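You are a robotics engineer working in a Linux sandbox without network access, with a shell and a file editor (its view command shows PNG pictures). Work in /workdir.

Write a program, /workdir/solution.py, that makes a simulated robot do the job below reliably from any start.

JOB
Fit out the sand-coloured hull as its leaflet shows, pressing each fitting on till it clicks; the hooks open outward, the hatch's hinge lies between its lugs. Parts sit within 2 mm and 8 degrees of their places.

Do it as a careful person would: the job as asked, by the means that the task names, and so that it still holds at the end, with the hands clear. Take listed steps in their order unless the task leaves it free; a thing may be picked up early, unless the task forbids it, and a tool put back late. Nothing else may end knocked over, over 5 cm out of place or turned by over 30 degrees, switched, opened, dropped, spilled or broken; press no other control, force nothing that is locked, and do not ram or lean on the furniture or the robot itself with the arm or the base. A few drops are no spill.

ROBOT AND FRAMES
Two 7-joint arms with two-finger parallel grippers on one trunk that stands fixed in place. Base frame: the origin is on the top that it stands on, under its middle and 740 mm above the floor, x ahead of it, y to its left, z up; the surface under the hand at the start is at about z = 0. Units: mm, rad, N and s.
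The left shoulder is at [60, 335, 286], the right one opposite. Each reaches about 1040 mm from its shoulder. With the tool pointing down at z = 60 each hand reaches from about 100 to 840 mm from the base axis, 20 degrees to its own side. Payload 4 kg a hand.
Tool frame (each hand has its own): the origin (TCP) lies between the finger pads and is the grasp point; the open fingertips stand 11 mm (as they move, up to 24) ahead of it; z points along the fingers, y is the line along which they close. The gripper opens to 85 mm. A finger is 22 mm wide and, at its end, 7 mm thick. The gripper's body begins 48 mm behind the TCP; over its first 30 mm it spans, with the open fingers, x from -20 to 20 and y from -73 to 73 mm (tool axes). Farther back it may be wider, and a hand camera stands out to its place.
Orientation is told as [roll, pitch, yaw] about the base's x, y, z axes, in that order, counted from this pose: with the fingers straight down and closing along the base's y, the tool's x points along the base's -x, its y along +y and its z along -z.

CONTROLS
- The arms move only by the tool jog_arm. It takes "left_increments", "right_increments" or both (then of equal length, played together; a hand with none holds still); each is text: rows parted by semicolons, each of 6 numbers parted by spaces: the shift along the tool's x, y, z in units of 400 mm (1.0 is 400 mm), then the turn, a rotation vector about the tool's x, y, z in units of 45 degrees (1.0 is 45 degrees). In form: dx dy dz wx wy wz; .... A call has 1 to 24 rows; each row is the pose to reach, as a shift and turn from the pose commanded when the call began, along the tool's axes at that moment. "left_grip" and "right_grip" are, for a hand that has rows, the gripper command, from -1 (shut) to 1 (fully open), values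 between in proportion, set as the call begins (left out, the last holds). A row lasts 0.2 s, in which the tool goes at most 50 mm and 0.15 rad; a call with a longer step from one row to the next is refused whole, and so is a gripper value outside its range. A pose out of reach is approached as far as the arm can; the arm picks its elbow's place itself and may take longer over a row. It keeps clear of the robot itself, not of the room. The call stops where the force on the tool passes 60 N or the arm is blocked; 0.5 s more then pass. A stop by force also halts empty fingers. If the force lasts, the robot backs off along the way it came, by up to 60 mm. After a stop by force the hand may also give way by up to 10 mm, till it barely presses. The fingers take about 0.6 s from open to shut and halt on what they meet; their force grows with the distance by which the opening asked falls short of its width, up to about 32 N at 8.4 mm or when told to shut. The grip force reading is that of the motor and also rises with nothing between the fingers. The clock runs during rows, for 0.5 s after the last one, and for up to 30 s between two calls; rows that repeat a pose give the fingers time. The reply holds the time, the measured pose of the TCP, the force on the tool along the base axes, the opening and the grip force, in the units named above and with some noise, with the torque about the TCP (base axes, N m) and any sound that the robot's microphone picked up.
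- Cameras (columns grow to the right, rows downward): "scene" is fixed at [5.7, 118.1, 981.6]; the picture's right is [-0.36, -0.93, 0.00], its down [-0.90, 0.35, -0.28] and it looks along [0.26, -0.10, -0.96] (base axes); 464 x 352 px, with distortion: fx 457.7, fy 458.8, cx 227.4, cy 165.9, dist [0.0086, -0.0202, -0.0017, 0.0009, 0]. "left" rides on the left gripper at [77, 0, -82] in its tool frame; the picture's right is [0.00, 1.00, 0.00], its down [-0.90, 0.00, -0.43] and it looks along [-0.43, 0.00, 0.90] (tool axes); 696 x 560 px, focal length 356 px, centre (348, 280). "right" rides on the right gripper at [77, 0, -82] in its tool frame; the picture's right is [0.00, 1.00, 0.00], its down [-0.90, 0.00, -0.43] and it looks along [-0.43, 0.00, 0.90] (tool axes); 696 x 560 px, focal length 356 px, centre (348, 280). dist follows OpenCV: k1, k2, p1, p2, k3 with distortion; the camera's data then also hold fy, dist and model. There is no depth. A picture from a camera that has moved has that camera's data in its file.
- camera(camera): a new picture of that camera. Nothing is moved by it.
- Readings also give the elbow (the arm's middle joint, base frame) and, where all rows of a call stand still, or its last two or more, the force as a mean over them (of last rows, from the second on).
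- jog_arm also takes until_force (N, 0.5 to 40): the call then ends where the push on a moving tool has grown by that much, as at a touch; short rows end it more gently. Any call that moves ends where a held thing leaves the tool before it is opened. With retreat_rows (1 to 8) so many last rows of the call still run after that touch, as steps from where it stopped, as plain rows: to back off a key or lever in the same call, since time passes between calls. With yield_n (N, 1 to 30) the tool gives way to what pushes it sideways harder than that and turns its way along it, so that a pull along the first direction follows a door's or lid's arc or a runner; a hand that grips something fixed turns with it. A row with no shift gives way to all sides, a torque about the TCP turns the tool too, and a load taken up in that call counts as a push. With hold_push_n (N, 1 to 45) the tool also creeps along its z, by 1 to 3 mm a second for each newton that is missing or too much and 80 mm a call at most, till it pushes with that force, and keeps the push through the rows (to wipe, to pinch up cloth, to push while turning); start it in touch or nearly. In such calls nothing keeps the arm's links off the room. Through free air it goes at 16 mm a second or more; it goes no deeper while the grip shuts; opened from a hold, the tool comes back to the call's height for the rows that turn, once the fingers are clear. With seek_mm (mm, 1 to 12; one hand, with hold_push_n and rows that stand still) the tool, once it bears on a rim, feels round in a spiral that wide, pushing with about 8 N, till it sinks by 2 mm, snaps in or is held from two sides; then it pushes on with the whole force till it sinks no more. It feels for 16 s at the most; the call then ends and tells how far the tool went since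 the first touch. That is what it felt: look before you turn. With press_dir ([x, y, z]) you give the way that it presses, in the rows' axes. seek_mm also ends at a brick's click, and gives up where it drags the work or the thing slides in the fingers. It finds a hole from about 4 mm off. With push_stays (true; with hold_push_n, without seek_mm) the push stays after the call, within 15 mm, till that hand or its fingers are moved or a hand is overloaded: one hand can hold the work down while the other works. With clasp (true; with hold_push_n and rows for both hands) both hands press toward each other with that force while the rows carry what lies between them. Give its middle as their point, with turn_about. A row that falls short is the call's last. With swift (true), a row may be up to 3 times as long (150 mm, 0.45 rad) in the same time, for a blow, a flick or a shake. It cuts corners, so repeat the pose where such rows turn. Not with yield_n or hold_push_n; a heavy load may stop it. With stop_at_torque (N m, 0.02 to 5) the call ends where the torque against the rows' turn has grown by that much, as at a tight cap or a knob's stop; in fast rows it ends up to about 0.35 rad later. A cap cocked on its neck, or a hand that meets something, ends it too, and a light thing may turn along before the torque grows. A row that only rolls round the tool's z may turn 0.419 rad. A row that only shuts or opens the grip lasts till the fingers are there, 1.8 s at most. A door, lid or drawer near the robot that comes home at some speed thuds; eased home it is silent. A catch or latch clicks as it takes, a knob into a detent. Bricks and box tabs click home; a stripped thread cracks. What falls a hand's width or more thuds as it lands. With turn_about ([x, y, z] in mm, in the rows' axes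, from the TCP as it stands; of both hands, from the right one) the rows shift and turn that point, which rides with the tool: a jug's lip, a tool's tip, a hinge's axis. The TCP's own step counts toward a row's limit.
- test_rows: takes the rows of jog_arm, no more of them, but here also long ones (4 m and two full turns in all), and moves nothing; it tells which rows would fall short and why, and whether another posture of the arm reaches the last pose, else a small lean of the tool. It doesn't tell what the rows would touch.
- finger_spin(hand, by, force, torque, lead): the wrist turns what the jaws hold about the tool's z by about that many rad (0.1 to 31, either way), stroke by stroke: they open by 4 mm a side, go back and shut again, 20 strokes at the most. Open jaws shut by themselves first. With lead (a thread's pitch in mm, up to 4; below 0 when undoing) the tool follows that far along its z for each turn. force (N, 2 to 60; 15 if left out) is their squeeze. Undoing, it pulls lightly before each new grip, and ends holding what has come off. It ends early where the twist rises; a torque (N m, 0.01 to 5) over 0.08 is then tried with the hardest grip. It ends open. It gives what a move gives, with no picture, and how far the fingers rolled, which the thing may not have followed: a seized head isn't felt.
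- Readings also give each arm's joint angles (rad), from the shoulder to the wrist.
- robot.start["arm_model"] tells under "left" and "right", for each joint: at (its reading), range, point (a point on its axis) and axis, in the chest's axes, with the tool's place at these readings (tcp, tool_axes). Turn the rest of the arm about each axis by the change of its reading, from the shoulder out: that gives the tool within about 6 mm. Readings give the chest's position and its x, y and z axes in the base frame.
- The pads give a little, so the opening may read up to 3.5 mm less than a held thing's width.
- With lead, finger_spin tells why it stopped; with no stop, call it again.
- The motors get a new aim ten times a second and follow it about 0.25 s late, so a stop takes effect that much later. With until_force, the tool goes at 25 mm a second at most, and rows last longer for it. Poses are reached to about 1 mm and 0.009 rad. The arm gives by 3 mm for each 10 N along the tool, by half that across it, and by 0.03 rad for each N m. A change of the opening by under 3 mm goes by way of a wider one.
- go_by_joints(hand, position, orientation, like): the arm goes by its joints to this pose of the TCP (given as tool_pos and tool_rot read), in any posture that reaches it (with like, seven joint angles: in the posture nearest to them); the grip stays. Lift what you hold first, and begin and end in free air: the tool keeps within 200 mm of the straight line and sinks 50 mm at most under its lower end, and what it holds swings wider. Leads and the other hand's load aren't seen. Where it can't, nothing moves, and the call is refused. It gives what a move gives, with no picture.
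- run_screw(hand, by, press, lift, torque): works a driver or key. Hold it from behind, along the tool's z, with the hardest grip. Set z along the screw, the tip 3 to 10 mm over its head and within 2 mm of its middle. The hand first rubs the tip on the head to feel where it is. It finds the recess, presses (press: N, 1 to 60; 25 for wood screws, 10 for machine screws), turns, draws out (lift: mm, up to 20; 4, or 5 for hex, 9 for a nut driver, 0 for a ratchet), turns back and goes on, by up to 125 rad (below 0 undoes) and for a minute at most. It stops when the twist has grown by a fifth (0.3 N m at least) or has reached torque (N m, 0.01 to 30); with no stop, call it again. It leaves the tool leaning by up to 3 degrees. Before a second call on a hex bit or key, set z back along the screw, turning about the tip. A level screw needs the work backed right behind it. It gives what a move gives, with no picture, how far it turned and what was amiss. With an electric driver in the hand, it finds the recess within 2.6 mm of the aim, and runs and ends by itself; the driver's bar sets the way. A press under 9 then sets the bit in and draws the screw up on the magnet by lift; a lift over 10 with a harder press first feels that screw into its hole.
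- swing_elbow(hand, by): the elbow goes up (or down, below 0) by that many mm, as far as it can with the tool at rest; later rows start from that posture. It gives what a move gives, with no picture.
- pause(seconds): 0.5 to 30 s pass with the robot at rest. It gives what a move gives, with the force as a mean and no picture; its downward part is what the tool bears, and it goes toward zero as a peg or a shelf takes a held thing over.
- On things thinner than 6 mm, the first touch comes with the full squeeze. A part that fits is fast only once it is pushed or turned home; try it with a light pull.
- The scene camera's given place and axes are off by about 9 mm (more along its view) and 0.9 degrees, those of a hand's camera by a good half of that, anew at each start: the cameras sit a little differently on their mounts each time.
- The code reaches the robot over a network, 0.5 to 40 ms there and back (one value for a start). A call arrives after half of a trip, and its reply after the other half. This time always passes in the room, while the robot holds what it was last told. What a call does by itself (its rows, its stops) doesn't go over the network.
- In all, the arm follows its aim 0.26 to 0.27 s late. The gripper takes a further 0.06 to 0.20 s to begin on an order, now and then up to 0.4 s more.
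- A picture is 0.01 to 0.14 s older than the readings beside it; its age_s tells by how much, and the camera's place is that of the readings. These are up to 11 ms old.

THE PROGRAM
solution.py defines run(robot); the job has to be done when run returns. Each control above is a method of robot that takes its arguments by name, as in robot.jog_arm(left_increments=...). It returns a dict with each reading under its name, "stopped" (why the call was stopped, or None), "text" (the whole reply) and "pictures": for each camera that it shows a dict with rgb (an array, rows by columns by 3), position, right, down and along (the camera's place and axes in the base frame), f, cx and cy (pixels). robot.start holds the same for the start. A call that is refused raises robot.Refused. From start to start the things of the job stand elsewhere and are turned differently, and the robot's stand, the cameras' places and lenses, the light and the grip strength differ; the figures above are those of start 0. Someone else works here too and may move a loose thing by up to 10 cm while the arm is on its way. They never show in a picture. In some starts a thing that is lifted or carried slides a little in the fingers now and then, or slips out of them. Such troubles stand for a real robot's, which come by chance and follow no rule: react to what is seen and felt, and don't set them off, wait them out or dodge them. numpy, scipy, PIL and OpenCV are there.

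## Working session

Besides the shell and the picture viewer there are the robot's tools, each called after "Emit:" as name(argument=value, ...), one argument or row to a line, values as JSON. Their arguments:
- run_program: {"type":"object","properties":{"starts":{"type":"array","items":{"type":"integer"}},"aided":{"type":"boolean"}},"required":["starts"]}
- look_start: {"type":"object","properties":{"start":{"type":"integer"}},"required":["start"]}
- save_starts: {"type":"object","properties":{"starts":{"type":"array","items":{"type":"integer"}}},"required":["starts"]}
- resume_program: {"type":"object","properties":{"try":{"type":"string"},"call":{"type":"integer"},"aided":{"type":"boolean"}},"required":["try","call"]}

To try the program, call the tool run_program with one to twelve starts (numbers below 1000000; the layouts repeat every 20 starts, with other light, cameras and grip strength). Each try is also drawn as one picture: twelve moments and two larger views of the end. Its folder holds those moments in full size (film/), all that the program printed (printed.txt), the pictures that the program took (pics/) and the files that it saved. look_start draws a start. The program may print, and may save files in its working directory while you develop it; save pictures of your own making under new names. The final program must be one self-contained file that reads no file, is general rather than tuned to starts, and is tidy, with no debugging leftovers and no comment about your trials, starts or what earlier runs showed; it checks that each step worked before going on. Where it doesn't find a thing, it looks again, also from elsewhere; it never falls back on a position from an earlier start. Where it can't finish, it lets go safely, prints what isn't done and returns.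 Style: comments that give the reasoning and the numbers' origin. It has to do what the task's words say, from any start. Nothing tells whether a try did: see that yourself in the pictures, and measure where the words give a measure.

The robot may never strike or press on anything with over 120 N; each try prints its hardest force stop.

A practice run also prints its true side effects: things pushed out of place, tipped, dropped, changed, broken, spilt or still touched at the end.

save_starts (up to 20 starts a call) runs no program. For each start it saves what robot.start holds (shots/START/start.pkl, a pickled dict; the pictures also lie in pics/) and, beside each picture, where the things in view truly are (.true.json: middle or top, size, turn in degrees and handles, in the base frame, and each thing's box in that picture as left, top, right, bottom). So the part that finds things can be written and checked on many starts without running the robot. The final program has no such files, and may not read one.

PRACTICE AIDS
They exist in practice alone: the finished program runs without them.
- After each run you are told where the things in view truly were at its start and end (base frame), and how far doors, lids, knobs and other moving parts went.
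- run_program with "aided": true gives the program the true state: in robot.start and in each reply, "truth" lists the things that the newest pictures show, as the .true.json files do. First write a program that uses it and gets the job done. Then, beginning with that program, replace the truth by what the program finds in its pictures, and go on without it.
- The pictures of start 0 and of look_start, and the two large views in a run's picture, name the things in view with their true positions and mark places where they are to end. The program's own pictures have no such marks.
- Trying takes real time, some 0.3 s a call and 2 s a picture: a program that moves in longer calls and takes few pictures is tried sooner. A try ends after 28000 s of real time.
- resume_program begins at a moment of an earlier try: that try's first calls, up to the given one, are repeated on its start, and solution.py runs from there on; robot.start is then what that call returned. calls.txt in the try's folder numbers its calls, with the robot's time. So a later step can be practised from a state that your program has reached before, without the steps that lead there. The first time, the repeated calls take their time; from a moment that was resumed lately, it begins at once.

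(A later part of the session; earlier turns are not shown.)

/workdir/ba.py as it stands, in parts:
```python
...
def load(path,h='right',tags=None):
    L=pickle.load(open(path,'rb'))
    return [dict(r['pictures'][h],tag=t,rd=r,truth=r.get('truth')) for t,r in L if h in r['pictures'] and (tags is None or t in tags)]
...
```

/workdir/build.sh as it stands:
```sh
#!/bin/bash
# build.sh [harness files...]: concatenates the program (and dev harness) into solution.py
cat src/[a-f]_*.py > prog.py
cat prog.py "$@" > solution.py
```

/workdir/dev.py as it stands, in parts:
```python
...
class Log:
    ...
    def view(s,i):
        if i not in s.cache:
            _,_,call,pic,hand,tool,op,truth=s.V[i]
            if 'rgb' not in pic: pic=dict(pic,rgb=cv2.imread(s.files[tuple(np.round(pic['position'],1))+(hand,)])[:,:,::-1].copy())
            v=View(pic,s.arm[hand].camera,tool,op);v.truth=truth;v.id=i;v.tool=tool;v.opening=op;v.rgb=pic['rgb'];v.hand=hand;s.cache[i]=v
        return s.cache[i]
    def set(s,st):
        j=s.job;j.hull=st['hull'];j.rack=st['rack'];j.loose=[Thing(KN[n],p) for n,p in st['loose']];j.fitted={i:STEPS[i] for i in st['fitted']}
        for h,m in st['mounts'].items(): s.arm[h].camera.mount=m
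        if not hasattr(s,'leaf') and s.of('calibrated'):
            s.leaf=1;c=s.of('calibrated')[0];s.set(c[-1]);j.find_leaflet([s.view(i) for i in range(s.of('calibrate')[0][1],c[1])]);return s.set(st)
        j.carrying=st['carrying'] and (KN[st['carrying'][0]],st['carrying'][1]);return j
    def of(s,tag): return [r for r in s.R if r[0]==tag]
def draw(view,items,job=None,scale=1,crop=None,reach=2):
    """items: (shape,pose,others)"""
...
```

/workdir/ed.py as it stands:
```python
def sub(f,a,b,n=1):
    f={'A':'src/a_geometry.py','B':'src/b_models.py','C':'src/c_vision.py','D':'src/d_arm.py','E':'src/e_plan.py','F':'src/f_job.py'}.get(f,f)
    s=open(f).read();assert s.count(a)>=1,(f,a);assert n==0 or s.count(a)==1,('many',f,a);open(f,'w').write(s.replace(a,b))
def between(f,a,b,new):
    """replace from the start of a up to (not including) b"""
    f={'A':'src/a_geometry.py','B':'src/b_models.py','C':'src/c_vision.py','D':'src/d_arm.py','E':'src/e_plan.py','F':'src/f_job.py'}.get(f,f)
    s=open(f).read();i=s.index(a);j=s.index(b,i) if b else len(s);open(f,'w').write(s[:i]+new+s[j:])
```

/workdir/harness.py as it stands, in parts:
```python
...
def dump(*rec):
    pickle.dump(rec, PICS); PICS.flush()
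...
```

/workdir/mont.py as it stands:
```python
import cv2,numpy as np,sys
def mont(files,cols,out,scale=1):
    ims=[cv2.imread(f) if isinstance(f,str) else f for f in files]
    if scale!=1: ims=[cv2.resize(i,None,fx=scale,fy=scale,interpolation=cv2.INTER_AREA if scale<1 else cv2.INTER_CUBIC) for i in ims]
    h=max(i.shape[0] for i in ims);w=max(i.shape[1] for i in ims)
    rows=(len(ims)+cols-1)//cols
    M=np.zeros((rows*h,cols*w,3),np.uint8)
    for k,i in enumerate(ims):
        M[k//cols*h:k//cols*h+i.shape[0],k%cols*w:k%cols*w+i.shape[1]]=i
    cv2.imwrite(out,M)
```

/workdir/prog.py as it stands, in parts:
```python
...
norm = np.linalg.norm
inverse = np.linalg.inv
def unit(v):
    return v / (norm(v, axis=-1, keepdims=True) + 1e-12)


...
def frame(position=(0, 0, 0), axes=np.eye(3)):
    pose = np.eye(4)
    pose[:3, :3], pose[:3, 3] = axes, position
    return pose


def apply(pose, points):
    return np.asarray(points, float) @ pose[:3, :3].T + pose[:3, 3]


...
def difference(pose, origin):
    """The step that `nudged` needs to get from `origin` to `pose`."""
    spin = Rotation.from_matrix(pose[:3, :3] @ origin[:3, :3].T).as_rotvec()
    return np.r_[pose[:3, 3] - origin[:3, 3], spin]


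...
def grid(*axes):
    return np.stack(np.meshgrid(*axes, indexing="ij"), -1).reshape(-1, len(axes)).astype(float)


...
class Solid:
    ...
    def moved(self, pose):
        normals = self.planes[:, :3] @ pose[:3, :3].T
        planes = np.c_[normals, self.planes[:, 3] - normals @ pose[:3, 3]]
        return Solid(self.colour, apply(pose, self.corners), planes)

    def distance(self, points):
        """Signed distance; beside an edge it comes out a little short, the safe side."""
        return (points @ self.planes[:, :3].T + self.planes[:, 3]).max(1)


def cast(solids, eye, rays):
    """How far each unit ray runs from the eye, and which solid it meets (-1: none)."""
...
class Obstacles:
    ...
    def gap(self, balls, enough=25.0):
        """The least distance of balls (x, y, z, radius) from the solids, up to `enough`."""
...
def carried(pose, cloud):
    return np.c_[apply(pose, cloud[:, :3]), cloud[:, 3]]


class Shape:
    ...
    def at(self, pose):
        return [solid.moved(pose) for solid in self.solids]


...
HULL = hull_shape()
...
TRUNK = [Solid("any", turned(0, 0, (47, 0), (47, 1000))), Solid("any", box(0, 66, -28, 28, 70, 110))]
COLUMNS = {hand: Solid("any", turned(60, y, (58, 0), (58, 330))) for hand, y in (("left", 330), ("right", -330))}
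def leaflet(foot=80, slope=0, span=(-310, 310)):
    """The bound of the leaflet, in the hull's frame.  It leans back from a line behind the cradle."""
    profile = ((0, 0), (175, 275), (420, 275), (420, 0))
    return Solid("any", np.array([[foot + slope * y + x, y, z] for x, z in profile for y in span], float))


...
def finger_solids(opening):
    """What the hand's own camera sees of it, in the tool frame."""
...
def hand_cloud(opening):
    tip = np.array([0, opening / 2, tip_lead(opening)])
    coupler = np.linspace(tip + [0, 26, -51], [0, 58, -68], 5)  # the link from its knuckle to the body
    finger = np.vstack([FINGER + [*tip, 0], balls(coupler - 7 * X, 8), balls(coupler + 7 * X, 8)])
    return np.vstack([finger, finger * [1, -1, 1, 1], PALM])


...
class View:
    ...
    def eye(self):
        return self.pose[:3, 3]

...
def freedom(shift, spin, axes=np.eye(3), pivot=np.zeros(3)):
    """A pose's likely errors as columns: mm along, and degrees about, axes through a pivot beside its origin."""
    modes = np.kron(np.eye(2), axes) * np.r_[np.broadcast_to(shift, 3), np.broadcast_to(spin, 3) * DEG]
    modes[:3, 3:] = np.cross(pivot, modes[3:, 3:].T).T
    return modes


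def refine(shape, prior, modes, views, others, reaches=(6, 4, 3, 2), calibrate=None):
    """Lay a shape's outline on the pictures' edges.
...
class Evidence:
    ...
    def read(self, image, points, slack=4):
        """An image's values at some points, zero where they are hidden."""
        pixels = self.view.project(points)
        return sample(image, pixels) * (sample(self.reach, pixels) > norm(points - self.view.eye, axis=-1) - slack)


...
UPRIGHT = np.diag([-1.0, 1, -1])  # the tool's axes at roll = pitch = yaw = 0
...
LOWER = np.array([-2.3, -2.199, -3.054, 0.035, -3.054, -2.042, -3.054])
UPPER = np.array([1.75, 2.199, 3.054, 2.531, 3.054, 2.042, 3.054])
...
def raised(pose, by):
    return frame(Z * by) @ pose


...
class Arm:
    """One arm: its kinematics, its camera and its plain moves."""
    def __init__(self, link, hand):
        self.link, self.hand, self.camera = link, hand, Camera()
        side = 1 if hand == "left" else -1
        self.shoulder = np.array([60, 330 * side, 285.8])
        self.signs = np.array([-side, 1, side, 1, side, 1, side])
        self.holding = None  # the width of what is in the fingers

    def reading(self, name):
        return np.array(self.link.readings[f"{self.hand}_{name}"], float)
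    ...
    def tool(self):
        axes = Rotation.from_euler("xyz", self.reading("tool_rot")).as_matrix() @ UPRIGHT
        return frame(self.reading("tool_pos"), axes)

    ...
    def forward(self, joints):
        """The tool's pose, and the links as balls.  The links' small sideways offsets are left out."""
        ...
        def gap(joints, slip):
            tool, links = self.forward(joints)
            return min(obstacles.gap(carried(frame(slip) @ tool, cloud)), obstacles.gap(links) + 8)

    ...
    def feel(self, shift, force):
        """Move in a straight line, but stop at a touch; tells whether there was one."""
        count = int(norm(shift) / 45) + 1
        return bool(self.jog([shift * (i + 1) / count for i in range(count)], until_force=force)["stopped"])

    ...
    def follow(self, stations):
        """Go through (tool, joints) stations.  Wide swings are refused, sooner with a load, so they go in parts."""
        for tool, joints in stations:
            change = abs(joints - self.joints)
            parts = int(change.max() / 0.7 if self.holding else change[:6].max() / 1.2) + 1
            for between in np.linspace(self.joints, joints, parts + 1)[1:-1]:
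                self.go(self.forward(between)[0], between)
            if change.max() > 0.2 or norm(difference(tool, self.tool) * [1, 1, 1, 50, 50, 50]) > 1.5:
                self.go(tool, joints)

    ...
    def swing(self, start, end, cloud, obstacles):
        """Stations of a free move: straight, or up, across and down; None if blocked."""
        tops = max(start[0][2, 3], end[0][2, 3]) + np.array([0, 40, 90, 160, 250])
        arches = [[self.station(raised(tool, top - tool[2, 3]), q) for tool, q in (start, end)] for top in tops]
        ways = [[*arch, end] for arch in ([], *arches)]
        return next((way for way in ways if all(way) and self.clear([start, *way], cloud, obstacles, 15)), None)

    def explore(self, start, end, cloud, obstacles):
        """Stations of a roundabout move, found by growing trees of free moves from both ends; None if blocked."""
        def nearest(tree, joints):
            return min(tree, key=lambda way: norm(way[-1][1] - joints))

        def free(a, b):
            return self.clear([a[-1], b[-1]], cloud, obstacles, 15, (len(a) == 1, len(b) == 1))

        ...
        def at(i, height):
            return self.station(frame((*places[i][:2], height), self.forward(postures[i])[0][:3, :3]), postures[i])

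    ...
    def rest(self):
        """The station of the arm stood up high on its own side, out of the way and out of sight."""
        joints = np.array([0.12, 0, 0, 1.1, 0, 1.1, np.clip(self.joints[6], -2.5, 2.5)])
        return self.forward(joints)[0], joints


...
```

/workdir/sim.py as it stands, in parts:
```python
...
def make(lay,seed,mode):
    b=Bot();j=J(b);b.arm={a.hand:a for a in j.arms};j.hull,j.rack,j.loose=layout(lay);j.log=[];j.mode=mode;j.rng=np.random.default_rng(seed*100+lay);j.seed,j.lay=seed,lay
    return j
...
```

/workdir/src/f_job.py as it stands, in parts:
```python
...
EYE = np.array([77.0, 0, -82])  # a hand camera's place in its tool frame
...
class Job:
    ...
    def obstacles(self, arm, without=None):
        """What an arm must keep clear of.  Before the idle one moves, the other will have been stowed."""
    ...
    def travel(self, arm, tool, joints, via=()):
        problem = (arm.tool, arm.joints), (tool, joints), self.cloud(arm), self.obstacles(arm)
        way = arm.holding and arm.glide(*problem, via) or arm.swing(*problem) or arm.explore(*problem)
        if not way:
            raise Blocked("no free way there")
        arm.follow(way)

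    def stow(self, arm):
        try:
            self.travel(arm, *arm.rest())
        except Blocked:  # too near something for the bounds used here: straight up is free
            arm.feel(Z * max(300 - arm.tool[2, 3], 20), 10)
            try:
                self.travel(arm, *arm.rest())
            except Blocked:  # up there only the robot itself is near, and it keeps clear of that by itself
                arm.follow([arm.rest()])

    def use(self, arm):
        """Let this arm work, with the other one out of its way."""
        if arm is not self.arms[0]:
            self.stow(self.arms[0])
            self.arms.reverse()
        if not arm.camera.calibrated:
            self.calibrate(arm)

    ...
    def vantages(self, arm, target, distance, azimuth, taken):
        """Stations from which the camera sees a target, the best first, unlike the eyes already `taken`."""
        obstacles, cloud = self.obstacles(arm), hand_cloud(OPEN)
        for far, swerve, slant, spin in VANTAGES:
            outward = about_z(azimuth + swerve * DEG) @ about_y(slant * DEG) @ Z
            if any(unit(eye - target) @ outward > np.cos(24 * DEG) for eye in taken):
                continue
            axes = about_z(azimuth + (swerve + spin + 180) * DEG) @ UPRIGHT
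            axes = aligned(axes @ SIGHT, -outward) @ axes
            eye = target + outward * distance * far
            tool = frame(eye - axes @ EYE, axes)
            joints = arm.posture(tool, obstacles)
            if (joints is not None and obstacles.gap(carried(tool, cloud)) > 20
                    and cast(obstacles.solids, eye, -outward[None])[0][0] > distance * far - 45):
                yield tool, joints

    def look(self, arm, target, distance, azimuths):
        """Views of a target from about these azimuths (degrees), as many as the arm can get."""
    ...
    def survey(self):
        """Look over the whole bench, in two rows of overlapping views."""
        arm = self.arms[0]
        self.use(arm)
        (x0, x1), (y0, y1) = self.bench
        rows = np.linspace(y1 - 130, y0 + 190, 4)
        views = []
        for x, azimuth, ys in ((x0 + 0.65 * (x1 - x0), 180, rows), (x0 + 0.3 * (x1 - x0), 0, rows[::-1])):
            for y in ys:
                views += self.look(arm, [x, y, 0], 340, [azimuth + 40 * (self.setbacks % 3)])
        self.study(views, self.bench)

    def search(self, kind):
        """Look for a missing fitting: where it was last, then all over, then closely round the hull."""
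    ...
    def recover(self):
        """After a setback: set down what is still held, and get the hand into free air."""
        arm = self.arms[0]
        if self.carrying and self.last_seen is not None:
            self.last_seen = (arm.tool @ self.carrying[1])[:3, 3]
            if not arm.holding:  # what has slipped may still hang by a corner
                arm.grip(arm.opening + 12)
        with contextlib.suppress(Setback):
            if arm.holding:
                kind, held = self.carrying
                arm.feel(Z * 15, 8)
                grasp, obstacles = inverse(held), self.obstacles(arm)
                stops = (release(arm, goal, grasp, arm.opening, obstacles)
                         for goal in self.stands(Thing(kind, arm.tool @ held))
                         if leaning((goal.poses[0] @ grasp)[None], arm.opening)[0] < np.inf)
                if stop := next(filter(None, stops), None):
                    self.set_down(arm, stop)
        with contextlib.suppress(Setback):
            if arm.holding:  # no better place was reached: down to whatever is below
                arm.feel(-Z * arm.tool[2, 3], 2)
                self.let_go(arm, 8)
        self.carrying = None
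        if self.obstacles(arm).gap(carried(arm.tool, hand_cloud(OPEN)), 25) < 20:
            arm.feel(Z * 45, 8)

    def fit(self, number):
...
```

```bash
cd /workdir && sed -n '/^\[189\]/,/^\[26[0-9]\]/p' runs/029_start217/trace.txt | cut -c1-200; cat jj.sh; ./jj.sh 029_start217 219 228 left | cut -c1-330; grep -h "hardest press" runs/029*/replies.txt | sort | uniq -c; sed -n '1,/^\[24[0-9]\]/p' runs/029_start216/trace.txt | cut -c1-170
```

```text
[189] XX attempt Setback it is no longer where it was
[200] study [42, 43, 44] 0.9s hull [415.    64.84   0.04] 0.03 rack [288. 163.] n 6
[200]    reviewed [0.19 0.55 0.   0.   0.   0.12]
[200] == attempt stowage box [  0.   157.57  30.  ] setbacks 1 t 397.5
[200]    SEARCH stowage box [201.15 198.06  11.26]
[209] study [45, 46, 47] 2.0s hull [415.39  64.62   0.04] 0.16 rack [288.7 162.6] n 7
[209]     + stowage box [109.5 196.9  11.2] err [ 0.5 -0.1  0.2] yaw 147/-34 tilt 0/0
[209]     + mud flap [288.4 216.8  27.3] err [ 0.4 -0.2  0.3] yaw 91/-90 tilt 1/0
[209]     + mud flap [288.3 252.9  27.2] err [ 0.3 -0.1  0.2] yaw 91/-90 tilt 0/0
[209]     + tow hook [310.7  95.9  25.2] err [ 0.7 -0.1  1.2] yaw 65/66 tilt 1/0
[209]     + mud flap [288.6 180.7  27.2] err [ 0.6 -0.3  0.2] yaw 91/-90 tilt 1/0
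[209]     + mud flap [288.8 144.7  27.3] err [-0.2 -0.3  0.3] yaw 90/-90 tilt 1/0
[223] study [48, 49, 50] 0.9s hull [413.79  64.15   0.04] 0.06 rack [288.9 162.4] n 7
[223]     + stowage box [109.2 196.5  11.3] err [ 0.2 -0.5  0.3] yaw 146/-34 tilt 0/0
[223] plan 2.5s right seat w 40 tip [-0.8  0.  15.7] tilt 10/10 cam [ 0.  -1.  -0.2] spare 14 8 cost 0.00 0.07 q3 0.0 0.0
[224]    >> jog_arm the left forearm leant on something, up to 70 N
[224]    >> jog_arm stopped in row 3 (left hand): the arm was blocked (forearm on something outside); the commanded pose is now the measured one
[225]    >> go_by_joints the left forearm leant on something, up to 8 N
[244] calibrated right [-5.94 -2.66  8.87  0.76 -4.79 -2.2 ] [415.1  64.8   0.1] z[0. 0. 1.] x[ 1.  0. -0.]
[248]    pickview 57 m 0.87 a 0.98
[255]    measure 58 w 40.3 m 0.84 a 0.98 [ 0.68  0.09 -0.64  0.06  4.63 -0.33] err [-0.8  0.5  1. ] yaw 147/-33 tilt 4/0 hull [0. 0.]
[263]    measure 59 w 40.3 m 0.73 a 0.82 [ 0.21  0.02  0.02  0.06  2.22 -0.08] err [-0.3  1.  -0.1] yaw 90/-90 tilt 2/4 hull [-0.06  0.47]
#!/bin/bash
python3 - "$@" <<'PY'
import sys,re
run,a,b=sys.argv[1],int(sys.argv[2]),int(sys.argv[3]);hand=sys.argv[4]
for blk in re.split(r'\n(?=#\d+ )','\n'+open(f'runs/{run}/replies.txt').read()):
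    m=re.match(r'#(\d+) (\w+) (.*)',blk)
    if not m or not a<=int(m[1])<=b or m[2] in('camera','pause'): continue
    g=lambda k:(re.search(hand+'[_ ]'+k+r': (.*)',blk) or [0,''])[1]
    print(m[1],m[2],re.search('left|right',m[3])[0],'t',re.search(r'time_s: (.*)',blk)[1],g('tool_pos'),g('joint angles'),g('elbow'))
PY
219 go_by_joints left t 437.9 [82.3, 157.9, 181.4] [1.354, 0.005, -0.314, 2.353, 0.164, 0.958, 1.22] [66.1, 331.6, 709.3]
220 go_by_joints left t 439.6 [47.9, 183.5, 181.7] [1.461, 0.093, -0.714, 2.363, 0.312, 1.068, 1.375] [72.7, 296.4, 705.2]
221 go_by_joints left t 440.7 [35.1, 184.2, 180.1] [1.532, 0.11, -0.785, 2.37, 0.351, 1.07, 1.408] [69.0, 286.8, 705.7]
224 jog_arm left t 451.3 [34.5, 183.6, 275.7] [1.497, -0.119, -0.653, 2.143, 0.202, 1.417, 1.773] [65.8, 384.3, 704.6]
225 go_by_joints left t 456.4 [248.7, -9.7, 415.6] [0.901, -0.051, -0.241, 1.613, 0.112, 1.26, 1.766] [47.8, 350.9, 703.2]
226 go_by_joints left t 459.1 [586.9, 267.0, 667.1] [0.372, -0.003, 0.26, 1.101, -0.007, 1.107, 1.784] [62.4, 334.9, 708.9]
227 go_by_joints right t 472.4 [586.3, 266.4, 667.4] [0.374, -0.005, 0.258, 1.101, -0.005, 1.107, 1.784] [62.4, 334.9, 708.9]
    262 hardest press of base, trunk or arm so far: 70 N
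[23] calibrated left [ -5.56   0.57   2.9  -12.28   1.09   5.49] [314.9  64.7  -1.2] z[0. 0. 1.] x[ 1.  0. -0.]
[42] study [8, 9, 10, 11, 12, 13] 9.5s hull [315.04  64.32  -1.19] 0.03 rack [154.  131.5] n 9
[42]     + armour plate [ 199.6 -167.1    4.6] err [ 0.6 -0.1 -0.4] yaw 118/-62 tilt 0/0
[42]     + hatch cover [114.5 -30.7   5.4] err [ 0.4 -0.7 -0.6] yaw -0/0 tilt 0/0
[42]     + mud flap [148.7 114.3  25.5] err [-0.3 -0.7 -1.5] yaw 75/-105 tilt 0/0
[42]     + tow hook [183.5 -11.5  19. ] err [ 0.5 -0.5 -0. ] yaw -106/-106 tilt 0/0
[42]     + mud flap [158.  149.1  25.5] err [ 0.   0.1 -1.5] yaw 75/-105 tilt 0/0
[42]     + tow hook [129.3  41.4  25.8] err [ 0.3 -0.6 -0.2] yaw -105/-105 tilt 1/0
[42]     + mud flap [167.4 184.   25.3] err [-0.6  0.  -1.7] yaw 74/-105 tilt 1/0
[42]     + stowage box [ 308.3 -185.7   11. ] err [ 0.3  0.3 -0. ] yaw 27/27 tilt 0/0
[42]     + mud flap [176.6 218.8  25.3] err [-0.4 -0.2 -1.7] yaw 75/-105 tilt 0/0
[42] == attempt armour plate [  0.   -24.52  52.  ] setbacks 0 t 85.5
[51] study [14, 15, 16] 1.9s hull [314.65  64.87  -1.19] 0.10 rack [153.8 131.5] n 9
[51]     + armour plate [ 199.4 -166.8    4.6] err [ 0.4  0.2 -0.4] yaw 118/-62 tilt 0/0
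[51] plan 0.1s left seat w 44 tip [0.  0.  4.5] tilt 0/0 cam [ 0. -1.  0.] spare 14 8 cost 0.00 0.07 q3 0.0 0.0
[55]    pickview 17 m 0.95 a 1.00
[61]    measure 18 w 43.7 m 0.94 a 0.99 [-0.57  0.18 -0.05 -0.   -0.08 -0.04] err [-0.  -0.4 -0.4] yaw 118/-62 tilt 0/0 hull [0. 0.]
[69]    measure 19 w 43.7 m 0.93 a 0.98 [-0.23  0.05  0.27  0.01 -0.13 -0.03] err [-0.5  0.6 -1. ] yaw 90/-90 tilt 0/0 hull [ 0.03 -0.59]
[73]    >> jog_arm heard: snap
[73]    push 6 {} foot [  0.26 -24.35  53.02] F [-1.7  1.2  5.9]
[79]    sits True [20] m 0.95 a 0.97 armour plate [0.1  0.97 0.54] err [ 0.  -0.4 -0.7] yaw -90/-90 tilt 1/0
[79]    -> True
[79] == attempt hatch cover [ 0.   57.51 52.  ] setbacks 0 t 151.8
[91] study [21, 22, 23] 1.9s hull [315.3   64.78  -1.19] -0.05 rack [153.3 131.5] n 8
[91]     + hatch cover [114.1 -30.3   5.4] err [-0.  -0.3 -0.6] yaw -0/0 tilt 0/0
[91] plan 1.7s left seat w 36 tip [-3.1  0.   4.2] tilt 10/10 cam [-0.  -1.  -0.2] spare 14 8 cost 0.14 0.22 q3 0.0 0.0
[97]    pickview 24 m 0.89 a 0.98
[103]    measure 25 w 35.9 m 0.90 a 0.99 [-0.22  0.22  0.1  -0.09  0.25  0.01] err [ 0.2  0.2 -1. ] yaw -1/0 tilt 0/0 hull [0. 0.]
[112]    measure 26 w 35.9 m 0.83 a 0.96 [-0.29  0.03  0.35  0.05 -0.99 -0.05] err [-0.6  0.4 -0.7] yaw -90/-90 tilt 1/0 hull [-0.32 -0.69]
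[116]    >> jog_arm heard: snap
[116]    push 6 {} foot [-0.13 57.81 52.36] F [-1.7  0.9  6. ]
[122]    sits True [27] m 0.84 a 0.97 hatch cover [0.07 0.84 0.54] err [-0.  -0.4 -0.9] yaw -90/-90 tilt 1/0
[122]    -> True
[122] == attempt spare wheel [   0.   -124.62   52.  ] setbacks 0 t 219.6
[122]    SEARCH spare wheel None
[142] study [28, 29, 30, 31, 32, 33] 12.7s hull [315.18  64.3   -1.19] 0.10 rack [153.9 131.9] n 7
[142]     + mud flap [149.1 114.9  26.1] err [ 0.1 -0.1 -0.9] yaw 75/-105 tilt 0/0
[142]     + tow hook [183.4 -11.1  18.9] err [ 0.4 -0.1 -0.1] yaw -106/-106 tilt 0/0
[142]     + mud flap [158.5 149.7  26. ] err [ 0.5  0.7 -1. ] yaw 75/-105 tilt 1/0
[142]     + tow hook [129.4  41.9  26.1] err [ 0.4 -0.1  0.1] yaw -105/-105 tilt 1/0
[142]     + mud flap [167.7 184.5  25.8] err [-0.3  0.5 -1.2] yaw 74/-105 tilt 1/0
[142]     + stowage box [ 308.6 -185.6   10. ] err [ 0.6  0.4 -1. ] yaw 27/27 tilt 3/0
[142]     + mud flap [177.  219.2  25.9] err [ 0.   0.2 -1.1] yaw 75/-105 tilt 0/0
[151] study [34, 35, 36] 1.5s hull [314.77  64.35  -1.19] 0.20 rack [153.9 131.7] n 7
[151]     + tow hook [183.2 -11.4  19. ] err [ 0.2 -0.4 -0. ] yaw -106/-106 tilt 0/0
[160] study [37, 38, 39] 1.6s hull [315.19  64.73  -1.19] 0.12 rack [153.9 131.7] n 7
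[160]     + tow hook [183.5 -11.3  19. ] err [ 0.5 -0.3 -0. ] yaw -107/-106 tilt 0/0
[169] study [40, 41, 42] 1.5s hull [315.15  64.21  -1.19] 0.10 rack [153.8 131.6] n 7
[169]     + mud flap [176.7 218.9  25.6] err [-0.3 -0.1 -1.4] yaw 75/-105 tilt 1/0
[169]     + mud flap [167.4 184.1  25.6] err [-0.6  0.1 -1.4] yaw 75/-105 tilt 0/0
[178] study [43, 44, 45] 0.9s hull [314.95  64.48  -1.19] 0.13 rack [153.7 131.7] n 7
[187] study [46, 47, 48] 0.6s hull [315.07  64.39  -1.19] 0.10 rack [154.4 131.7] n 7
[196] study [49, 50, 51] 0.8s hull [315.14  64.21  -1.19] 0.07 rack [154.4 131.6] n 7
[196] XX attempt Setback it is not to be found
[205] study [52, 53, 54] 0.6s hull [314.98  64.32  -1.19] 0.13 rack [153.9 132.2] n 7
[205]    reviewed [ 0.04 -0.37  0.    0.   -0.    0.13]
[205] == attempt spare wheel [   0.   -124.62   52.  ] setbacks 1 t 412.4
[205]    SEARCH spare wheel None
[224] study [55, 56, 57, 58, 59, 60] 10.7s hull [315.2   64.14  -1.19] 0.02 rack [153.8 131.9] n 8
[224]     + stowage box [ 308.2 -185.7   10.9] err [ 0.2  0.3 -0.1] yaw 28/27 tilt 0/0
[224]     + spare wheel [342.6 325.7   7. ] err [ 0.6  0.7 -0. ] yaw 69/17 tilt 0/0
[224]     + mud flap [168.  184.8  25.4] err [-0.   0.8 -1.6] yaw 78/-105 tilt 3/0
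[224]     + mud flap [177.  219.2  25.7] err [-0.   0.2 -1.3] yaw 76/-105 tilt 0/0
[224]     + tow hook [183.5 -11.4  19. ] err [ 0.5 -0.4 -0. ] yaw -106/-106 tilt 0/0
[224]     + mud flap [158.  149.1  25.4] err [-0.   0.1 -1.6] yaw 76/-105 tilt 1/0
[224]     + mud flap [148.7 114.4  25.5] err [-0.3 -0.6 -1.5] yaw 74/-105 tilt 1/0
[224]     + tow hook [129.3  41.5  26. ] err [ 0.3 -0.5  0. ] yaw -105/-105 tilt 1/0
[233] study [61, 62, 63] 1.1s hull [315.7   64.12  -1.19] 0.26 rack [154.3 132.5] n 8
[233]     + spare wheel [342.2 325.7   6.9] err [ 0.2  0.7 -0.1] yaw 87/17 tilt 0/0
[233] plan 5.1s left seat w 30 tip [0.  0.  3.5] tilt 0/0 cam [-0.5 -0.9  0. ] spare 14 8 cost 0.06 0.07 q3 0.0 0.0
[237]    pickview 64 m 0.84 a 0.98
[243]    measure 65 w 29.9 m 0.87 a 0.99 [ 0.12  0.16 -0.85 -0.1  -2.75 -0.  ] err [ 0.8 -0.5  0.4] yaw 87/17 tilt 3/0 hull [0.44 0.31]
```

```bash
cd /workdir && cat > d2.py <<'EOF'
from dev import *
L=Log('029_start217');st=[r for r in L.of('studied') if r[1][0]==48][0][2];j=L.set(st)
A=L.arm['left'];v=L.V[50];tool=v[5]
q=np.array([1.532, 0.11, -0.785, 2.37, 0.351, 1.07, 1.408])
j.link.readings.update({'left_tool_pos':tool[:3,3],'left_tool_rot':Rotation.from_matrix(tool[:3,:3]@UPRIGHT).as_euler('xyz'),'left_joint angles':q,'left_grip_width':85})
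o=j.obstacles(A);c=hand_cloud(85);t,links=A.forward(q)
print(tool[:3,3],t[:3,3],o.gap(carried(tool,c)),o.gap(links))
for s in o.solids:
    g=(s.distance(links[:,:3])-links[:,3]);g2=(s.distance(carried(tool,c)[:,:3])-c[:,3]).min()
    if min(g.min(),g2)<25: print(s.low,s.high,g.min(),g.argmin(),g2)
P=(A.tool,A.joints),A.rest(),c,o
t0=time.time();print(A.swing(*P) is not None,A.explore(*P) is not None,time.time()-t0)
for u in np.linspace(0,1,21):
    qq=q+u*(A.rest()[1]-q);t,links=A.forward(qq);print('%.2f'%u,t[:3,3],links[3],'%.1f %.1f'%(o.gap(carried(t,c)),o.gap(links)))
EOF
python3 d2.py
```

```text
[ 35.2 184.1 180.2] [ 33.02 174.5  179.37] 25.0 25.0
False False 1.1565303802490234
0.00 [ 33.02 174.5  179.37] [ 61.79 283.84 704.06  62.  ] 25.0 25.0
0.05 [ 29.1  149.21 186.87] [ 64.79 286.37 704.3   62.  ] 25.0 25.0
0.10 [ 30.79 121.78 196.38] [ 67.45 289.08 704.54  62.  ] 0.9 7.0
0.15 [ 38.48  93.32 207.89] [ 69.74 291.94 704.76  62.  ] -28.7 -21.9
0.20 [ 52.33  64.98 221.43] [ 71.68 294.91 704.97  62.  ] -45.9 -47.9
0.25 [ 72.31  37.95 236.99] [ 73.24 297.95 705.17  62.  ] -50.9 -63.8
0.30 [ 98.17  13.38 254.54] [ 74.44 301.03 705.35  62.  ] -56.2 -51.9
0.35 [129.45  -7.63 274.06] [ 75.27 304.11 705.52  62.  ] -37.7 -23.6
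0.40 [165.5  -24.07 295.49] [ 75.75 307.15 705.68  62.  ] 0.5 9.9
0.45 [205.49 -35.06 318.77] [ 75.88 310.12 705.83  62.  ] 25.0 22.9
0.50 [248.44 -39.89 343.84] [ 75.68 312.99 705.96  62.  ] 25.0 21.5
0.55 [293.27 -38.   370.6 ] [ 75.16 315.73 706.08  62.  ] 25.0 20.1
0.60 [338.77 -29.07 398.94] [ 74.34 318.29 706.19  62.  ] 25.0 18.9
0.65 [383.73 -12.96 428.77] [ 73.24 320.67 706.29  62.  ] 25.0 17.7
0.70 [426.89  10.22 459.95] [ 71.88 322.82 706.37  62.  ] 25.0 16.6
0.75 [467.04  40.18 492.34] [ 70.3  324.73 706.44  62.  ] 25.0 15.6
0.80 [503.03  76.37 525.8 ] [ 68.52 326.37 706.5   62.  ] 25.0 14.8
0.85 [533.8  118.07 560.18] [ 66.56 327.74 706.54  62.  ] 25.0 14.1
0.90 [558.45 164.38 595.29] [ 64.47 328.8  706.57  62.  ] 25.0 13.6
0.95 [576.24 214.25 630.98] [ 62.27 329.56 706.59  62.  ] 25.0 13.2
1.00 [586.61 266.5  667.07] [ 60.  330.  706.6  62. ] 25.0 13.0
```

```bash
cd /workdir && cat > d3.py <<'EOF'
# how often is there no way between vantages / to rest?  d3.py seed
from sim import *
rng=np.random.default_rng(int(sys.argv[1]));cases=[]
for lay in (17,16,10,2):
    j=make(lay,5,0);j.calibrate=lambda a:None;j.leaflet=leaflet(100,0,(-260,260))
    for a in j.arms[::-1]: j.stow(a)
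    for A in j.arms:
        j.arms=[A]+[a for a in j.arms if a is not A];S=[A.rest()]
        while len(S)<25:
            t=np.array([rng.uniform(70,260),rng.uniform(-250,260),10]);s=next(j.vantages(A,t,180,rng.uniform(0,7),[]),None)
            if s: S.append(s)
        o=j.obstacles(A);c=hand_cloud(85)
        for a,b in [(s,S[0]) for s in S[1:]]+list(itertools.pairwise(S[1:])):
            cases.append((lay,A.hand,a,b,o,A.swing(a,b,c,o) is not None))
print(len(cases),sum(not c[-1] for c in cases))
pickle.dump([c for c in cases if not c[-1]],open('v/hard.pkl','wb'))
EOF
cat > d4.py <<'EOF'
from sim import *
j=make(0,5,0);c=hand_cloud(85);R=[]
for lay,hand,a,b,o,_ in pickle.load(open('v/hard.pkl','rb')):
    A=j.link.robot.arm[hand];t0=time.time();w=A.explore(a,b,c,o);R.append((w is not None,time.time()-t0,len(w or [])))
    if not w: print(lay,hand,a[0][:3,3].round(),a[1],b[0][:3,3].round(),b[1],'%.1fs'%R[-1][1])
R=np.array(R,float);print(len(R),R.mean(0),R.max(0))
EOF
time python3 d3.py 1; python3 d4.py
```

```text
376 53
17 right [  -3. -132.  179.] [ 1.44  0.21 -1.1   2.34  0.56  1.07 -0.56] [ 587. -267.  667.] [0.12 0.   0.   1.1  0.   1.1  2.38] 1.4s
17 right [ 79. 111.  94.] [ 1.24  1.15 -1.1   1.37  0.99  1.8   0.8 ] [ 587. -267.  667.] [0.12 0.   0.   1.1  0.   1.1  2.38] 1.6s
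17 right [106. 136.  77.] [ 1.27  1.2  -1.1   1.42  1.21  1.84  2.06] [ 587. -267.  667.] [0.12 0.   0.   1.1  0.   1.1  2.38] 1.8s
17 right [ 200. -127.   98.] [1.38 0.42 0.   2.31 0.5  0.73 1.55] [  -3. -132.  179.] [ 1.44  0.21 -1.1   2.34  0.56  1.07 -0.56] 1.1s
17 right [  -3. -132.  179.] [ 1.44  0.21 -1.1   2.34  0.56  1.07 -0.56] [ 79. 111.  94.] [ 1.24  1.15 -1.1   1.37  0.99  1.8   0.8 ] 1.0s
16 left [ 42. 210. 133.] [ 1.58  0.34 -0.7   2.43  0.37  0.98 -0.1 ] [587. 267. 667.] [0.12 0.   0.   1.1  0.   1.1  2.5 ] 1.5s
16 left [156. 140.  98.] [ 0.59  0.36  0.    2.45 -0.6   0.64 -1.52] [ 42. 210. 133.] [ 1.58  0.34 -0.7   2.43  0.37  0.98 -0.1 ] 1.0s
16 left [ 42. 210. 133.] [ 1.58  0.34 -0.7   2.43  0.37  0.98 -0.1 ] [215.  16. 103.] [1.29 0.55 0.   1.91 0.25 0.93 0.53] 1.3s
10 left [  58. -114.   77.] [ 1.32  1.24 -1.1   1.26  1.01  1.9   1.76] [587. 267. 667.] [0.12 0.   0.   1.1  0.   1.1  2.5 ] 1.4s
10 left [ 103. -127.  103.] [ 1.06  0.95 -1.1   1.66  1.05  1.43  0.37] [587. 267. 667.] [0.12 0.   0.   1.1  0.   1.1  2.5 ] 1.6s
10 left [258. -18. 103.] [ 0.94  0.66  0.    1.69 -0.17  1.07 -0.41] [  58. -114.   77.] [ 1.32  1.24 -1.1   1.26  1.01  1.9   1.76] 1.1s
53 [0.79 0.36 3.34] [ 1.    1.78 12.  ]
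real	0m12.401s
user	0m12.466s
sys	0m0.096s
```

```bash
cd /workdir && cat > e7.py <<'EOF'
from ed import *
between('D','        random, trees = np.random.default_rng(0)','            branch = stem +','''        random, trees = np.random.default_rng(0), ([[start]], [[end]])
        hubs = [start[1], end[1], self.rest()[1], [0.6, 0.7, 0, 1.2, 0, 1.2, 0]]  # the last reaches out past the trunk
        for side in (0, 1) * 1000:
            aim = random.dirichlet(np.full(4, 0.5)) @ hubs + random.normal(0, random.uniform(0.1, 0.6), 7)
            stem = nearest(trees[side], aim)
            joints = np.clip(aim + random.uniform(0.2, 0.9) * (stem[-1][1] - aim), LOWER + 0.15, UPPER - 0.15)
''')
EOF
python3 e7.py; ./build.sh harness.py; python3 d4.py
```

```text
16 left [ 42. 210. 133.] [ 1.58  0.34 -0.7   2.43  0.37  0.98 -0.1 ] [587. 267. 667.] [0.12 0.   0.   1.1  0.   1.1  2.5 ] 6.5s
16 left [ 42. 210. 133.] [ 1.58  0.34 -0.7   2.43  0.37  0.98 -0.1 ] [215.  16. 103.] [1.29 0.55 0.   1.91 0.25 0.93 0.53] 8.6s
10 left [  58. -114.   77.] [ 1.32  1.24 -1.1   1.26  1.01  1.9   1.76] [587. 267. 667.] [0.12 0.   0.   1.1  0.   1.1  2.5 ] 13.5s
53 [0.94 1.2  6.26] [ 1.   13.49 23.  ]
```

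```bash
cd /workdir && cat > e8.py <<'EOF'
from ed import *
sub('D','''        hubs = [start[1]''','''        for station in reversed(self.trail):  # out of a cramped corner, the way it came in is the best guess
            branch = trees[0][-1] + [station]
            if not free(trees[0][-1], branch):
                break
            trees[0].append(branch)
        hubs = [start[1]''')
sub('D','for side in (0, 1) * 1000:','for side in (0, 1) * 500:')
sub('D','''        self.holding = None  # the width of what is in the fingers
''','''        self.holding = None  # the width of what is in the fingers
        self.trail = []  # the last stations that it has left
''')
sub('D','''            change = abs(joints - self.joints)
''','''            self.trail = self.trail[-20:] + [(self.tool, self.joints)]
            change = abs(joints - self.joints)
''')
between('F','    def stow(self, arm):','    def use(self, arm):','''    def lift(self, arm, height):
        """Straight up, as far as the elbow stays clear: close to the shoulder, it swings back as the hand rises."""
        obstacles = self.obstacles(arm)
        needed = min(obstacles.gap(arm.forward(arm.joints)[1]), 0)
        for by in np.linspace(height, 0, 4, endpoint=False):
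            station = arm.station(raised(arm.tool, by), arm.joints)
            if station and obstacles.gap(arm.forward(station[1])[1]) >= needed:
                arm.feel(Z * by, 8)
                return

    def stow(self, arm):
        for height in (60, 150):
            with contextlib.suppress(Blocked):
                return self.travel(arm, *arm.rest())
            self.lift(arm, height)  # it is too near something for the bounds used here
        arm.follow([arm.rest()])  # up there only the robot itself is near, and it keeps clear of that by itself

''')
sub('F','''            arm.feel(Z * 45, 8)
''','''            self.lift(arm, 45)
''')
sub('F','''                    and cast(obstacles.solids, eye, -outward[None])[0][0] > distance * far - 45):
''','''                    and cast(obstacles.solids, eye, -outward[None])[0][0] > distance * far - 45
                    and arm.swing((tool, joints), arm.rest(), cloud, obstacles)):  # no corner that is hard to leave
''')
sub('F','''self.look(arm, [x, y, 0], 340, [azimuth''','''self.look(arm, [x, y, 30], 305, [azimuth''')
EOF
python3 e8.py; ./build.sh harness.py; python3 d3.py 1;python3 d4.py
cat > d5.py <<'EOF'
# survey coverage
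from sim import *
import types
for lay in map(int,sys.argv[1:]):
  for hand in ('left',):
    j=make(lay,5,0);j.calibrate=lambda a:None;j.leaflet=leaflet(100,0,(-260,260));j.loose=[];j.rack=None
    for a in j.arms[::-1]: j.stow(a)
    T=[];Arm.view=lambda a:(T.append(a.tool),types.SimpleNamespace(eye=apply(a.tool,EYE)))[1]
    j.survey();(x0,x1),(y0,y1)=j.bench
    xs,ys=np.arange(x0+40,x1,30),np.arange(y0+10,y1,20);P=grid(xs,ys,[8]);n=np.zeros(len(P),int)
    ax=np.c_[[0,1,0],[-.9,0,-.43],[-.43,0,.9]]
    for t in T:
        cam=t@frame(EYE,ax);l=apply(inverse(cam),P);u=l[:,:2]/l[:,2:]*356+[348,280];ok=(l[:,2]>0)&(u>8).all(1)&(u<[688,552]).all(1)
        S=HULL.at(j.hull)+TRUNK+list(COLUMNS.values())+[s.moved(t) for s in finger_solids(85)]+[leaflet(110,0,(-210,210)).moved(j.hull)]
        d=P-cam[:3,3];ok&=cast(S,cam[:3,3],unit(d))[0]>norm(d,axis=1)-3;n+=ok
    ins=np.min([s.distance(P) for s in HULL.at(j.hull)[:1]+HULL.at(j.hull)+TRUNK+list(COLUMNS.values())],0)<-.5
    print(lay,j.hull[:2,3],len(T),'y from',ys[0])
    for x,r,i in zip(xs,n.reshape(len(xs),-1),ins.reshape(len(xs),-1)): print('%4d'%x,''.join('#' if k else str(v) for v,k in zip(r,i)))
EOF
python3 d5.py 16 0 10
```

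```text
376 12
12 [1.   0.03 2.33] [1.   0.07 4.  ]
16 [315.  65.] 8 y from -375.0
  40 #####2223333333334##4333333333333#####011
  70 ######222333333333433333333333443######22
 100 1####22222333333332333334334445555####222
 130 11122222222333333333444445555555544443222
 160 22223334444455555555455777766555444444432
 190 22222344444445555555667777666654444444443
 220 11222344444444555667776666666654444444433
 250 11112334444444343004444333013445444444333
 280 11122223333333100000000000000113322222222
 310 11222222223333100000000000000001332222222
 340 12222222222233000000000000000001333222222
 370 22222222222222000000000000000011333322222
 400 22222222222223210000000000000123333332211
 430 22222222222223321111111111111223333333221
0 [415.  65.] 8 y from -375.0
  40 #####2233333333344##4443333333333#####011
  70 ######223333333334444333333333333######22
 100 1####22223333333334333333333333333####222
 130 11222222223333333323333343333333332222222
 160 11122222222333333333444444333333322222233
 190 11112222222233333333344444433333222333333
 220 22222334444445556666556666555443444443332
 250 11222244444444566666655555555644444444322
 280 11111334444444566666654455666554444444322
 310 11112223333334444443333333333333222222221
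 340 11122222223344443333334433333333322222222
 370 11222222222343000000000000000012332222222
 400 12222222223333000000000000000003333222222
 430 22222222233333000000000000000002333322222
 460 22222222333332000000000000000012333332222
 490 22222223333332000000000000000013333333222
 520 22222233333333210000000000000123333333322
10 [415. 265.] 8 y from -175.0
  40 22222223##3333334444432#####1233333332222
  70 22222222333333333444443######333333322222
 100 122222222333333333444444####3333333222222
 130 11222222223333333334444444333333332222222
 160 11122222222333333333444443333333322222233
 190 11112222222233333333344433333333222333333
 220 22222334444445556666556555555443444443332
 250 22222244444444566666654555555644444444322
 280 22222334444444566666654455666554444444322
 310 11112222222223333333333333333333222222221
 340 11122222222233333333334433333333322222222
 370 11222222222332000000000000000012332222222
 400 12222222223333000000000000000003333222222
 430 22222222233333000000000000000002333322222
 460 22222222333332000000000000000012333332222
 490 22222223333332000000000000000013333333222
 520 22222233333333210000000000000123333333322
```

```bash
cd /workdir && sed -i 's/for height in (60, 150):/for height in (60, 100, 100):/' src/f_job.py && grep -H "calibrated" runs/02[1-9]*/trace.txt | sed 's/runs.//; s/.trace.txt//' | awk '{print}' | sed 's/ z\[.*//' | awk -F'[][]' '{print $1, $2, $3, "|", $6}' | column -c 200 | cut -c1-200
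```

```text
bash: column: command not found
```

```bash
cd /workdir && python3 - <<'EOF'
import glob,re
for d in sorted(glob.glob('runs/02[1-9]*')):
    try: T=open(d+'/trace.txt').read()
    except Exception: continue
    m=re.search(r'calibrated (\w+) \[(.*?)\] \[(.*?)\]',T)
    if m: print(d[5:],m[3].split(),end=' | ')
EOF
cat > d6.py <<'EOF'
from dev import *
L=Log(sys.argv[1]);(_,a,s0),(_,b,s1)=L.of('calibrate')[0],L.of('calibrated')[0]
V=[L.view(i) for i in range(a,b)];j=L.set(s1)
for v in V: d=v.eye-j.hull[:3,3];print(v.id,d.round(),v.tool[:3,0].round(1))
cam=V[0].camera
for zs in (0.5,0.2,0.05):
    cam.mount=np.eye(4);p,m=refine(HULL,s0['hull'],freedom((8,8,zs),(.1,.1,3)),V,[],(20,14,9,6,4,3,2,2),cam);print(zs,p[:3,3],m,difference(cam.mount,np.eye(4))*[1,1,1,1e3,1e3,1e3])
L.set(s1)
ims=[draw(v,[(HULL,j.hull,[])],scale=0.75) for v in V]
cv2.imwrite('v/a.png',np.vstack([np.hstack(ims[k:k+3]+[ims[0]*0]*(3-len(ims[k:k+3]))) for k in range(0,len(ims),3)]))
EOF
echo; python3 d6.py 021_start16; python3 d6.py 029_start216
```

```text
021_start12 ['415.1', '64.5', '-0.1'] | 021_start13 ['414.9', '164.4', '-0.1'] | 021_start15 ['415.', '64.5', '-0.2'] | 021_start16 ['314.9', '64.5', '-1.1'] | 021_start2 ['414.9', '114.4', '0.'] | 021_start3 ['414.9', '64.4', '0.'] | 021_start6 ['415.', '64.4', '-0.1'] | 021_start7 ['415.', '64.3', '0.'] | 024_start14 ['415.', '64.7', '0.1'] | 024_start17 ['415.1', '64.5', '0.1'] | 024_start6 ['415.', '64.4', '0.1'] | 024_start7 ['414.9', '64.3', '0.1'] | 024_start8 ['414.9', '64.5', '0.1'] | 024_start9 ['415.2', '64.5', '0.1'] | 025_start101 ['415.', '114.5', '0.1'] | 025_start102 ['414.9', '114.3', '0.'] | 025_start103 ['414.9', '64.3', '-0.'] | 025_start110 ['415.', '264.4', '-0.1'] | 025_start111 ['415.', '64.2', '0.2'] | 025_start118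 ['415.1', '64.3', '0.1'] | 028_start104 ['415.', '64.5', '-0.'] | 028_start105 ['414.9', '64.4', '-0.1'] | 028_start107 ['415.', '64.3', '-0.1'] | 028_start112 ['414.9', '64.5', '-0.1'] | 028_start130 ['414.9', '264.4', '-0.1'] | 028_start138 ['414.9', '64.4', '-0.'] | 029_start112 ['415.', '64.4', '-0.1'] | 029_start206 ['414.8', '64.4', '0.2'] | 029_start209 ['415.1', '64.5', '0.1'] | 029_start214 ['415.1', '64.4', '0.'] | 029_start216 ['314.9', '64.7', '-1.2'] | 029_start217 ['414.8', '64.3', '0.'] | 
2 [  -4. -249.  218.] [ 0.  -1.  -0.3]
3 [-123. -142.  218.] [-0.9 -0.2 -0.3]
4 [-125.   10.  218.] [-1.   0.  -0.3]
5 [-119.  162.  220.] [-0.7  0.7 -0.2]
6 [  4. 260. 218.] [ 0.   0.9 -0.3]
7 [ 47.  61. 218.] [ 0.3  0.9 -0.3]
0.5 [314.89  64.47  -1.13] 0.9244251790425932 [ 3.93 -2.78 -2.46 -8.8   4.31 -1.24]
0.2 [314.87  64.43  -0.61] 0.9246278500094215 [ 3.97 -2.43 -2.83 -8.76  4.17 -1.45]
0.05 [314.85  64.39  -0.06] 0.9169178598342125 [ 4.01 -2.06 -3.25 -8.75  3.98 -1.68]
2 [   2. -246.  216.] [ 0.  -0.9 -0.3]
3 [-118. -153.  216.] [-0.9 -0.2 -0.3]
4 [-120.   -3.  216.] [-0.9 -0.  -0.3]
5 [-123.  148.  214.] [-0.7  0.7 -0.2]
6 [ -8. 250. 216.] [-0.   1.  -0.3]
7 [ 32.  54. 217.] [ 0.3  0.9 -0.3]
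0.5 [314.94  64.68  -1.19] 0.9257350133638793 [ -5.56   0.57   2.9  -12.28   1.09   5.49]
0.2 [314.92  64.64  -0.68] 0.924794808169498 [ -5.51   0.93   2.53 -12.23   0.88   5.3 ]
0.05 [314.91  64.6   -0.07] 0.9206712433257056 [ -5.46   1.35   2.08 -12.21   0.66   5.04]
```

View /workdir/v/a.png

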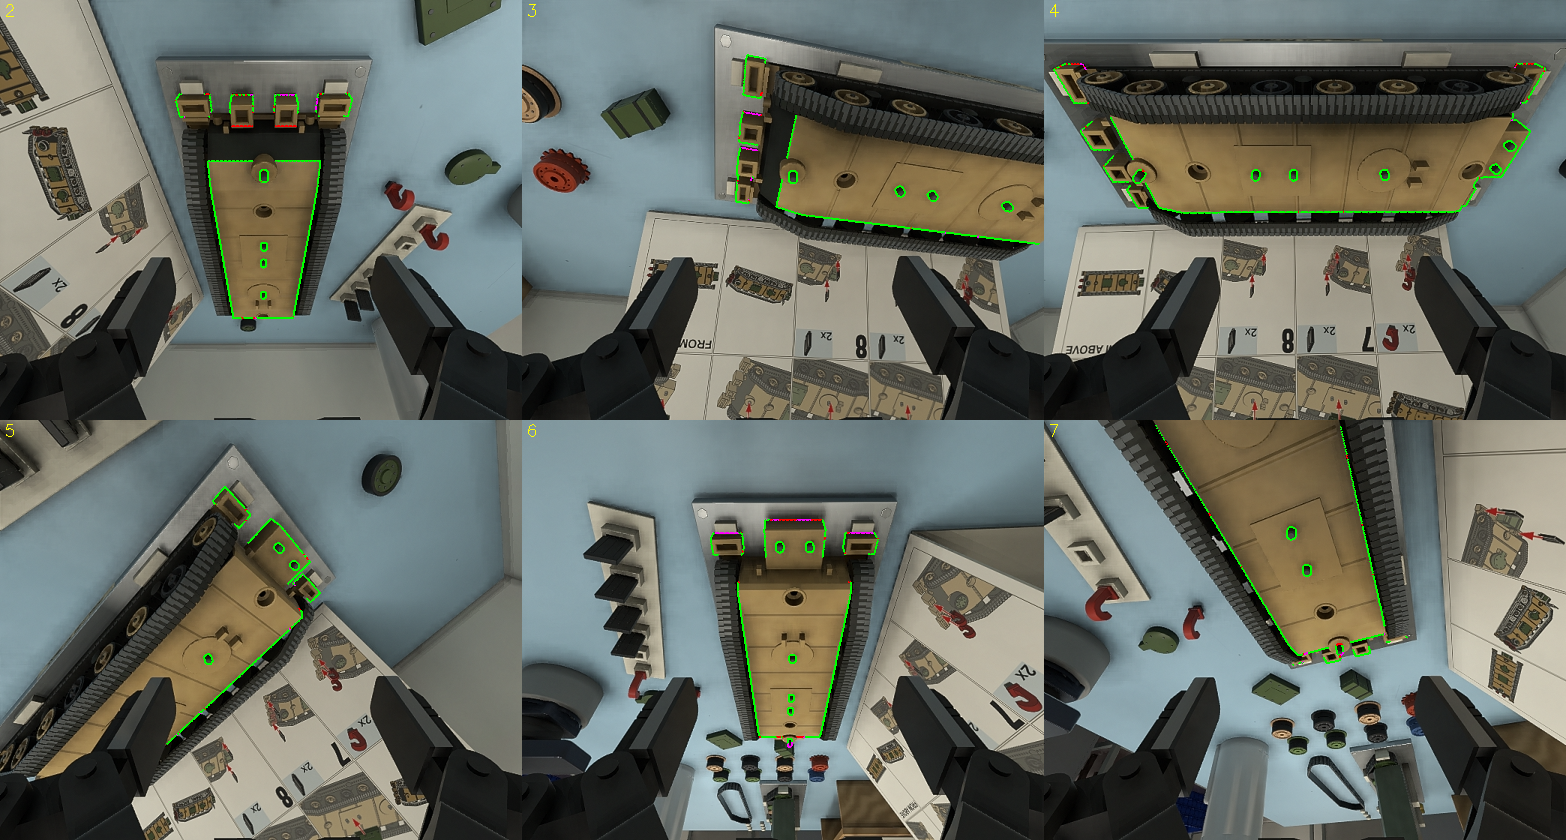

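```bash
cd /workdir && ./build.sh harness.py; ls runs/029_start217; sed -n 222,228p runs/029_start217/calls.txt | cut -c1-300; cat runs/029_start217/printed.txt; (python3 sim.py 6 2 $(seq 0 2 19) > v/sim_a.txt 2>&1 &); (python3 sim.py 6 2 $(seq 1 2 19) > v/sim_b.txt 2>&1 &); sleep 560; cat v/sim_a.txt v/sim_b.txt | sed 's/\[[^]]*\]\]//g' | cut -c1-170
```

```text
calls.txt
film
film.png
pics
printed.txt
replies.txt
solution.py
trace.txt
views.pkl
222 441.7 s pause
223 441.7 s camera
224 451.3 s jog_arm
225 456.4 s go_by_joints
226 459.1 s go_by_joints
227 472.4 s go_by_joints
228 473.4 s pause
All ten fittings have clicked on and sit in their places.
0 10 71s 394 ['r', 'l']  | picks 3 |  | picks 3 |  |  | picks 3
Traceback (most recent call last):
  File "/workdir/sim.py", line 81, in fit
    try: super().fit(n)
         ~~~~~~~~~~~^^^
  File "/workdir/prog.py", line 1847, in fit
    raise Setback(f"{kind.name}: {reason}")
prog.Setback: mud flap: it is not to be found

During handling of the above exception, another exception occurred:

Traceback (most recent call last):
  File "/workdir/sim.py", line 97, in <module>
    try: j.work()
         ~~~~~~^^
  File "/workdir/prog.py", line 1873, in work
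    self.fit(number)
    ~~~~~~~~^^^^^^^^
  File "/workdir/sim.py", line 83, in fit
    k=STEPS[n][0];t=min([t for t in s.loose if t.kind is k],key=lambda t:norm(t.middle-(s.hull@STEPS[n][1])[:3,3]))
                    ~~~^^^^^^^^^^^^^^^^^^^^^^^^^^^^^^^^^^^^^^^^^^^^^^^^^^^^^^^^^^^^^^^^^^^^^^^^^^^^^^^^^^^^^^^^^^^^
ValueError: min() iterable argument is empty
1 10 91s 423 ['l', 'r']  | picks 3 |  |  | picks 4 |  | picks 4
3 10 73s 435 ['l', 'r']  | picks 3 |  | picks 3 |  | picks 3 |  | picks 3 |  | picks 3
5 10 48s 422 ['r', 'l']  | picks 4 |  | picks 3 | 
7 10 24s 298 ['r', 'l']  | 
9 10 40s 356 ['r', 'l']  | picks 3 |  |  |  | 
11 10 42s 352 ['r', 'l']  |  | picks 3 |  | picks 3 | 
13 10 44s 258 ['l'] 
15 10 51s 463 ['r', 'l']  |  |  |  | picks 3 |  | picks 3 |  | picks 3 | 
17 10 77s 359 ['r', 'l']  | picks 3 |  |  | picks 3 | 
19 10 52s 434 ['r', 'l']  |  | picks 4 |  | picks 3
```

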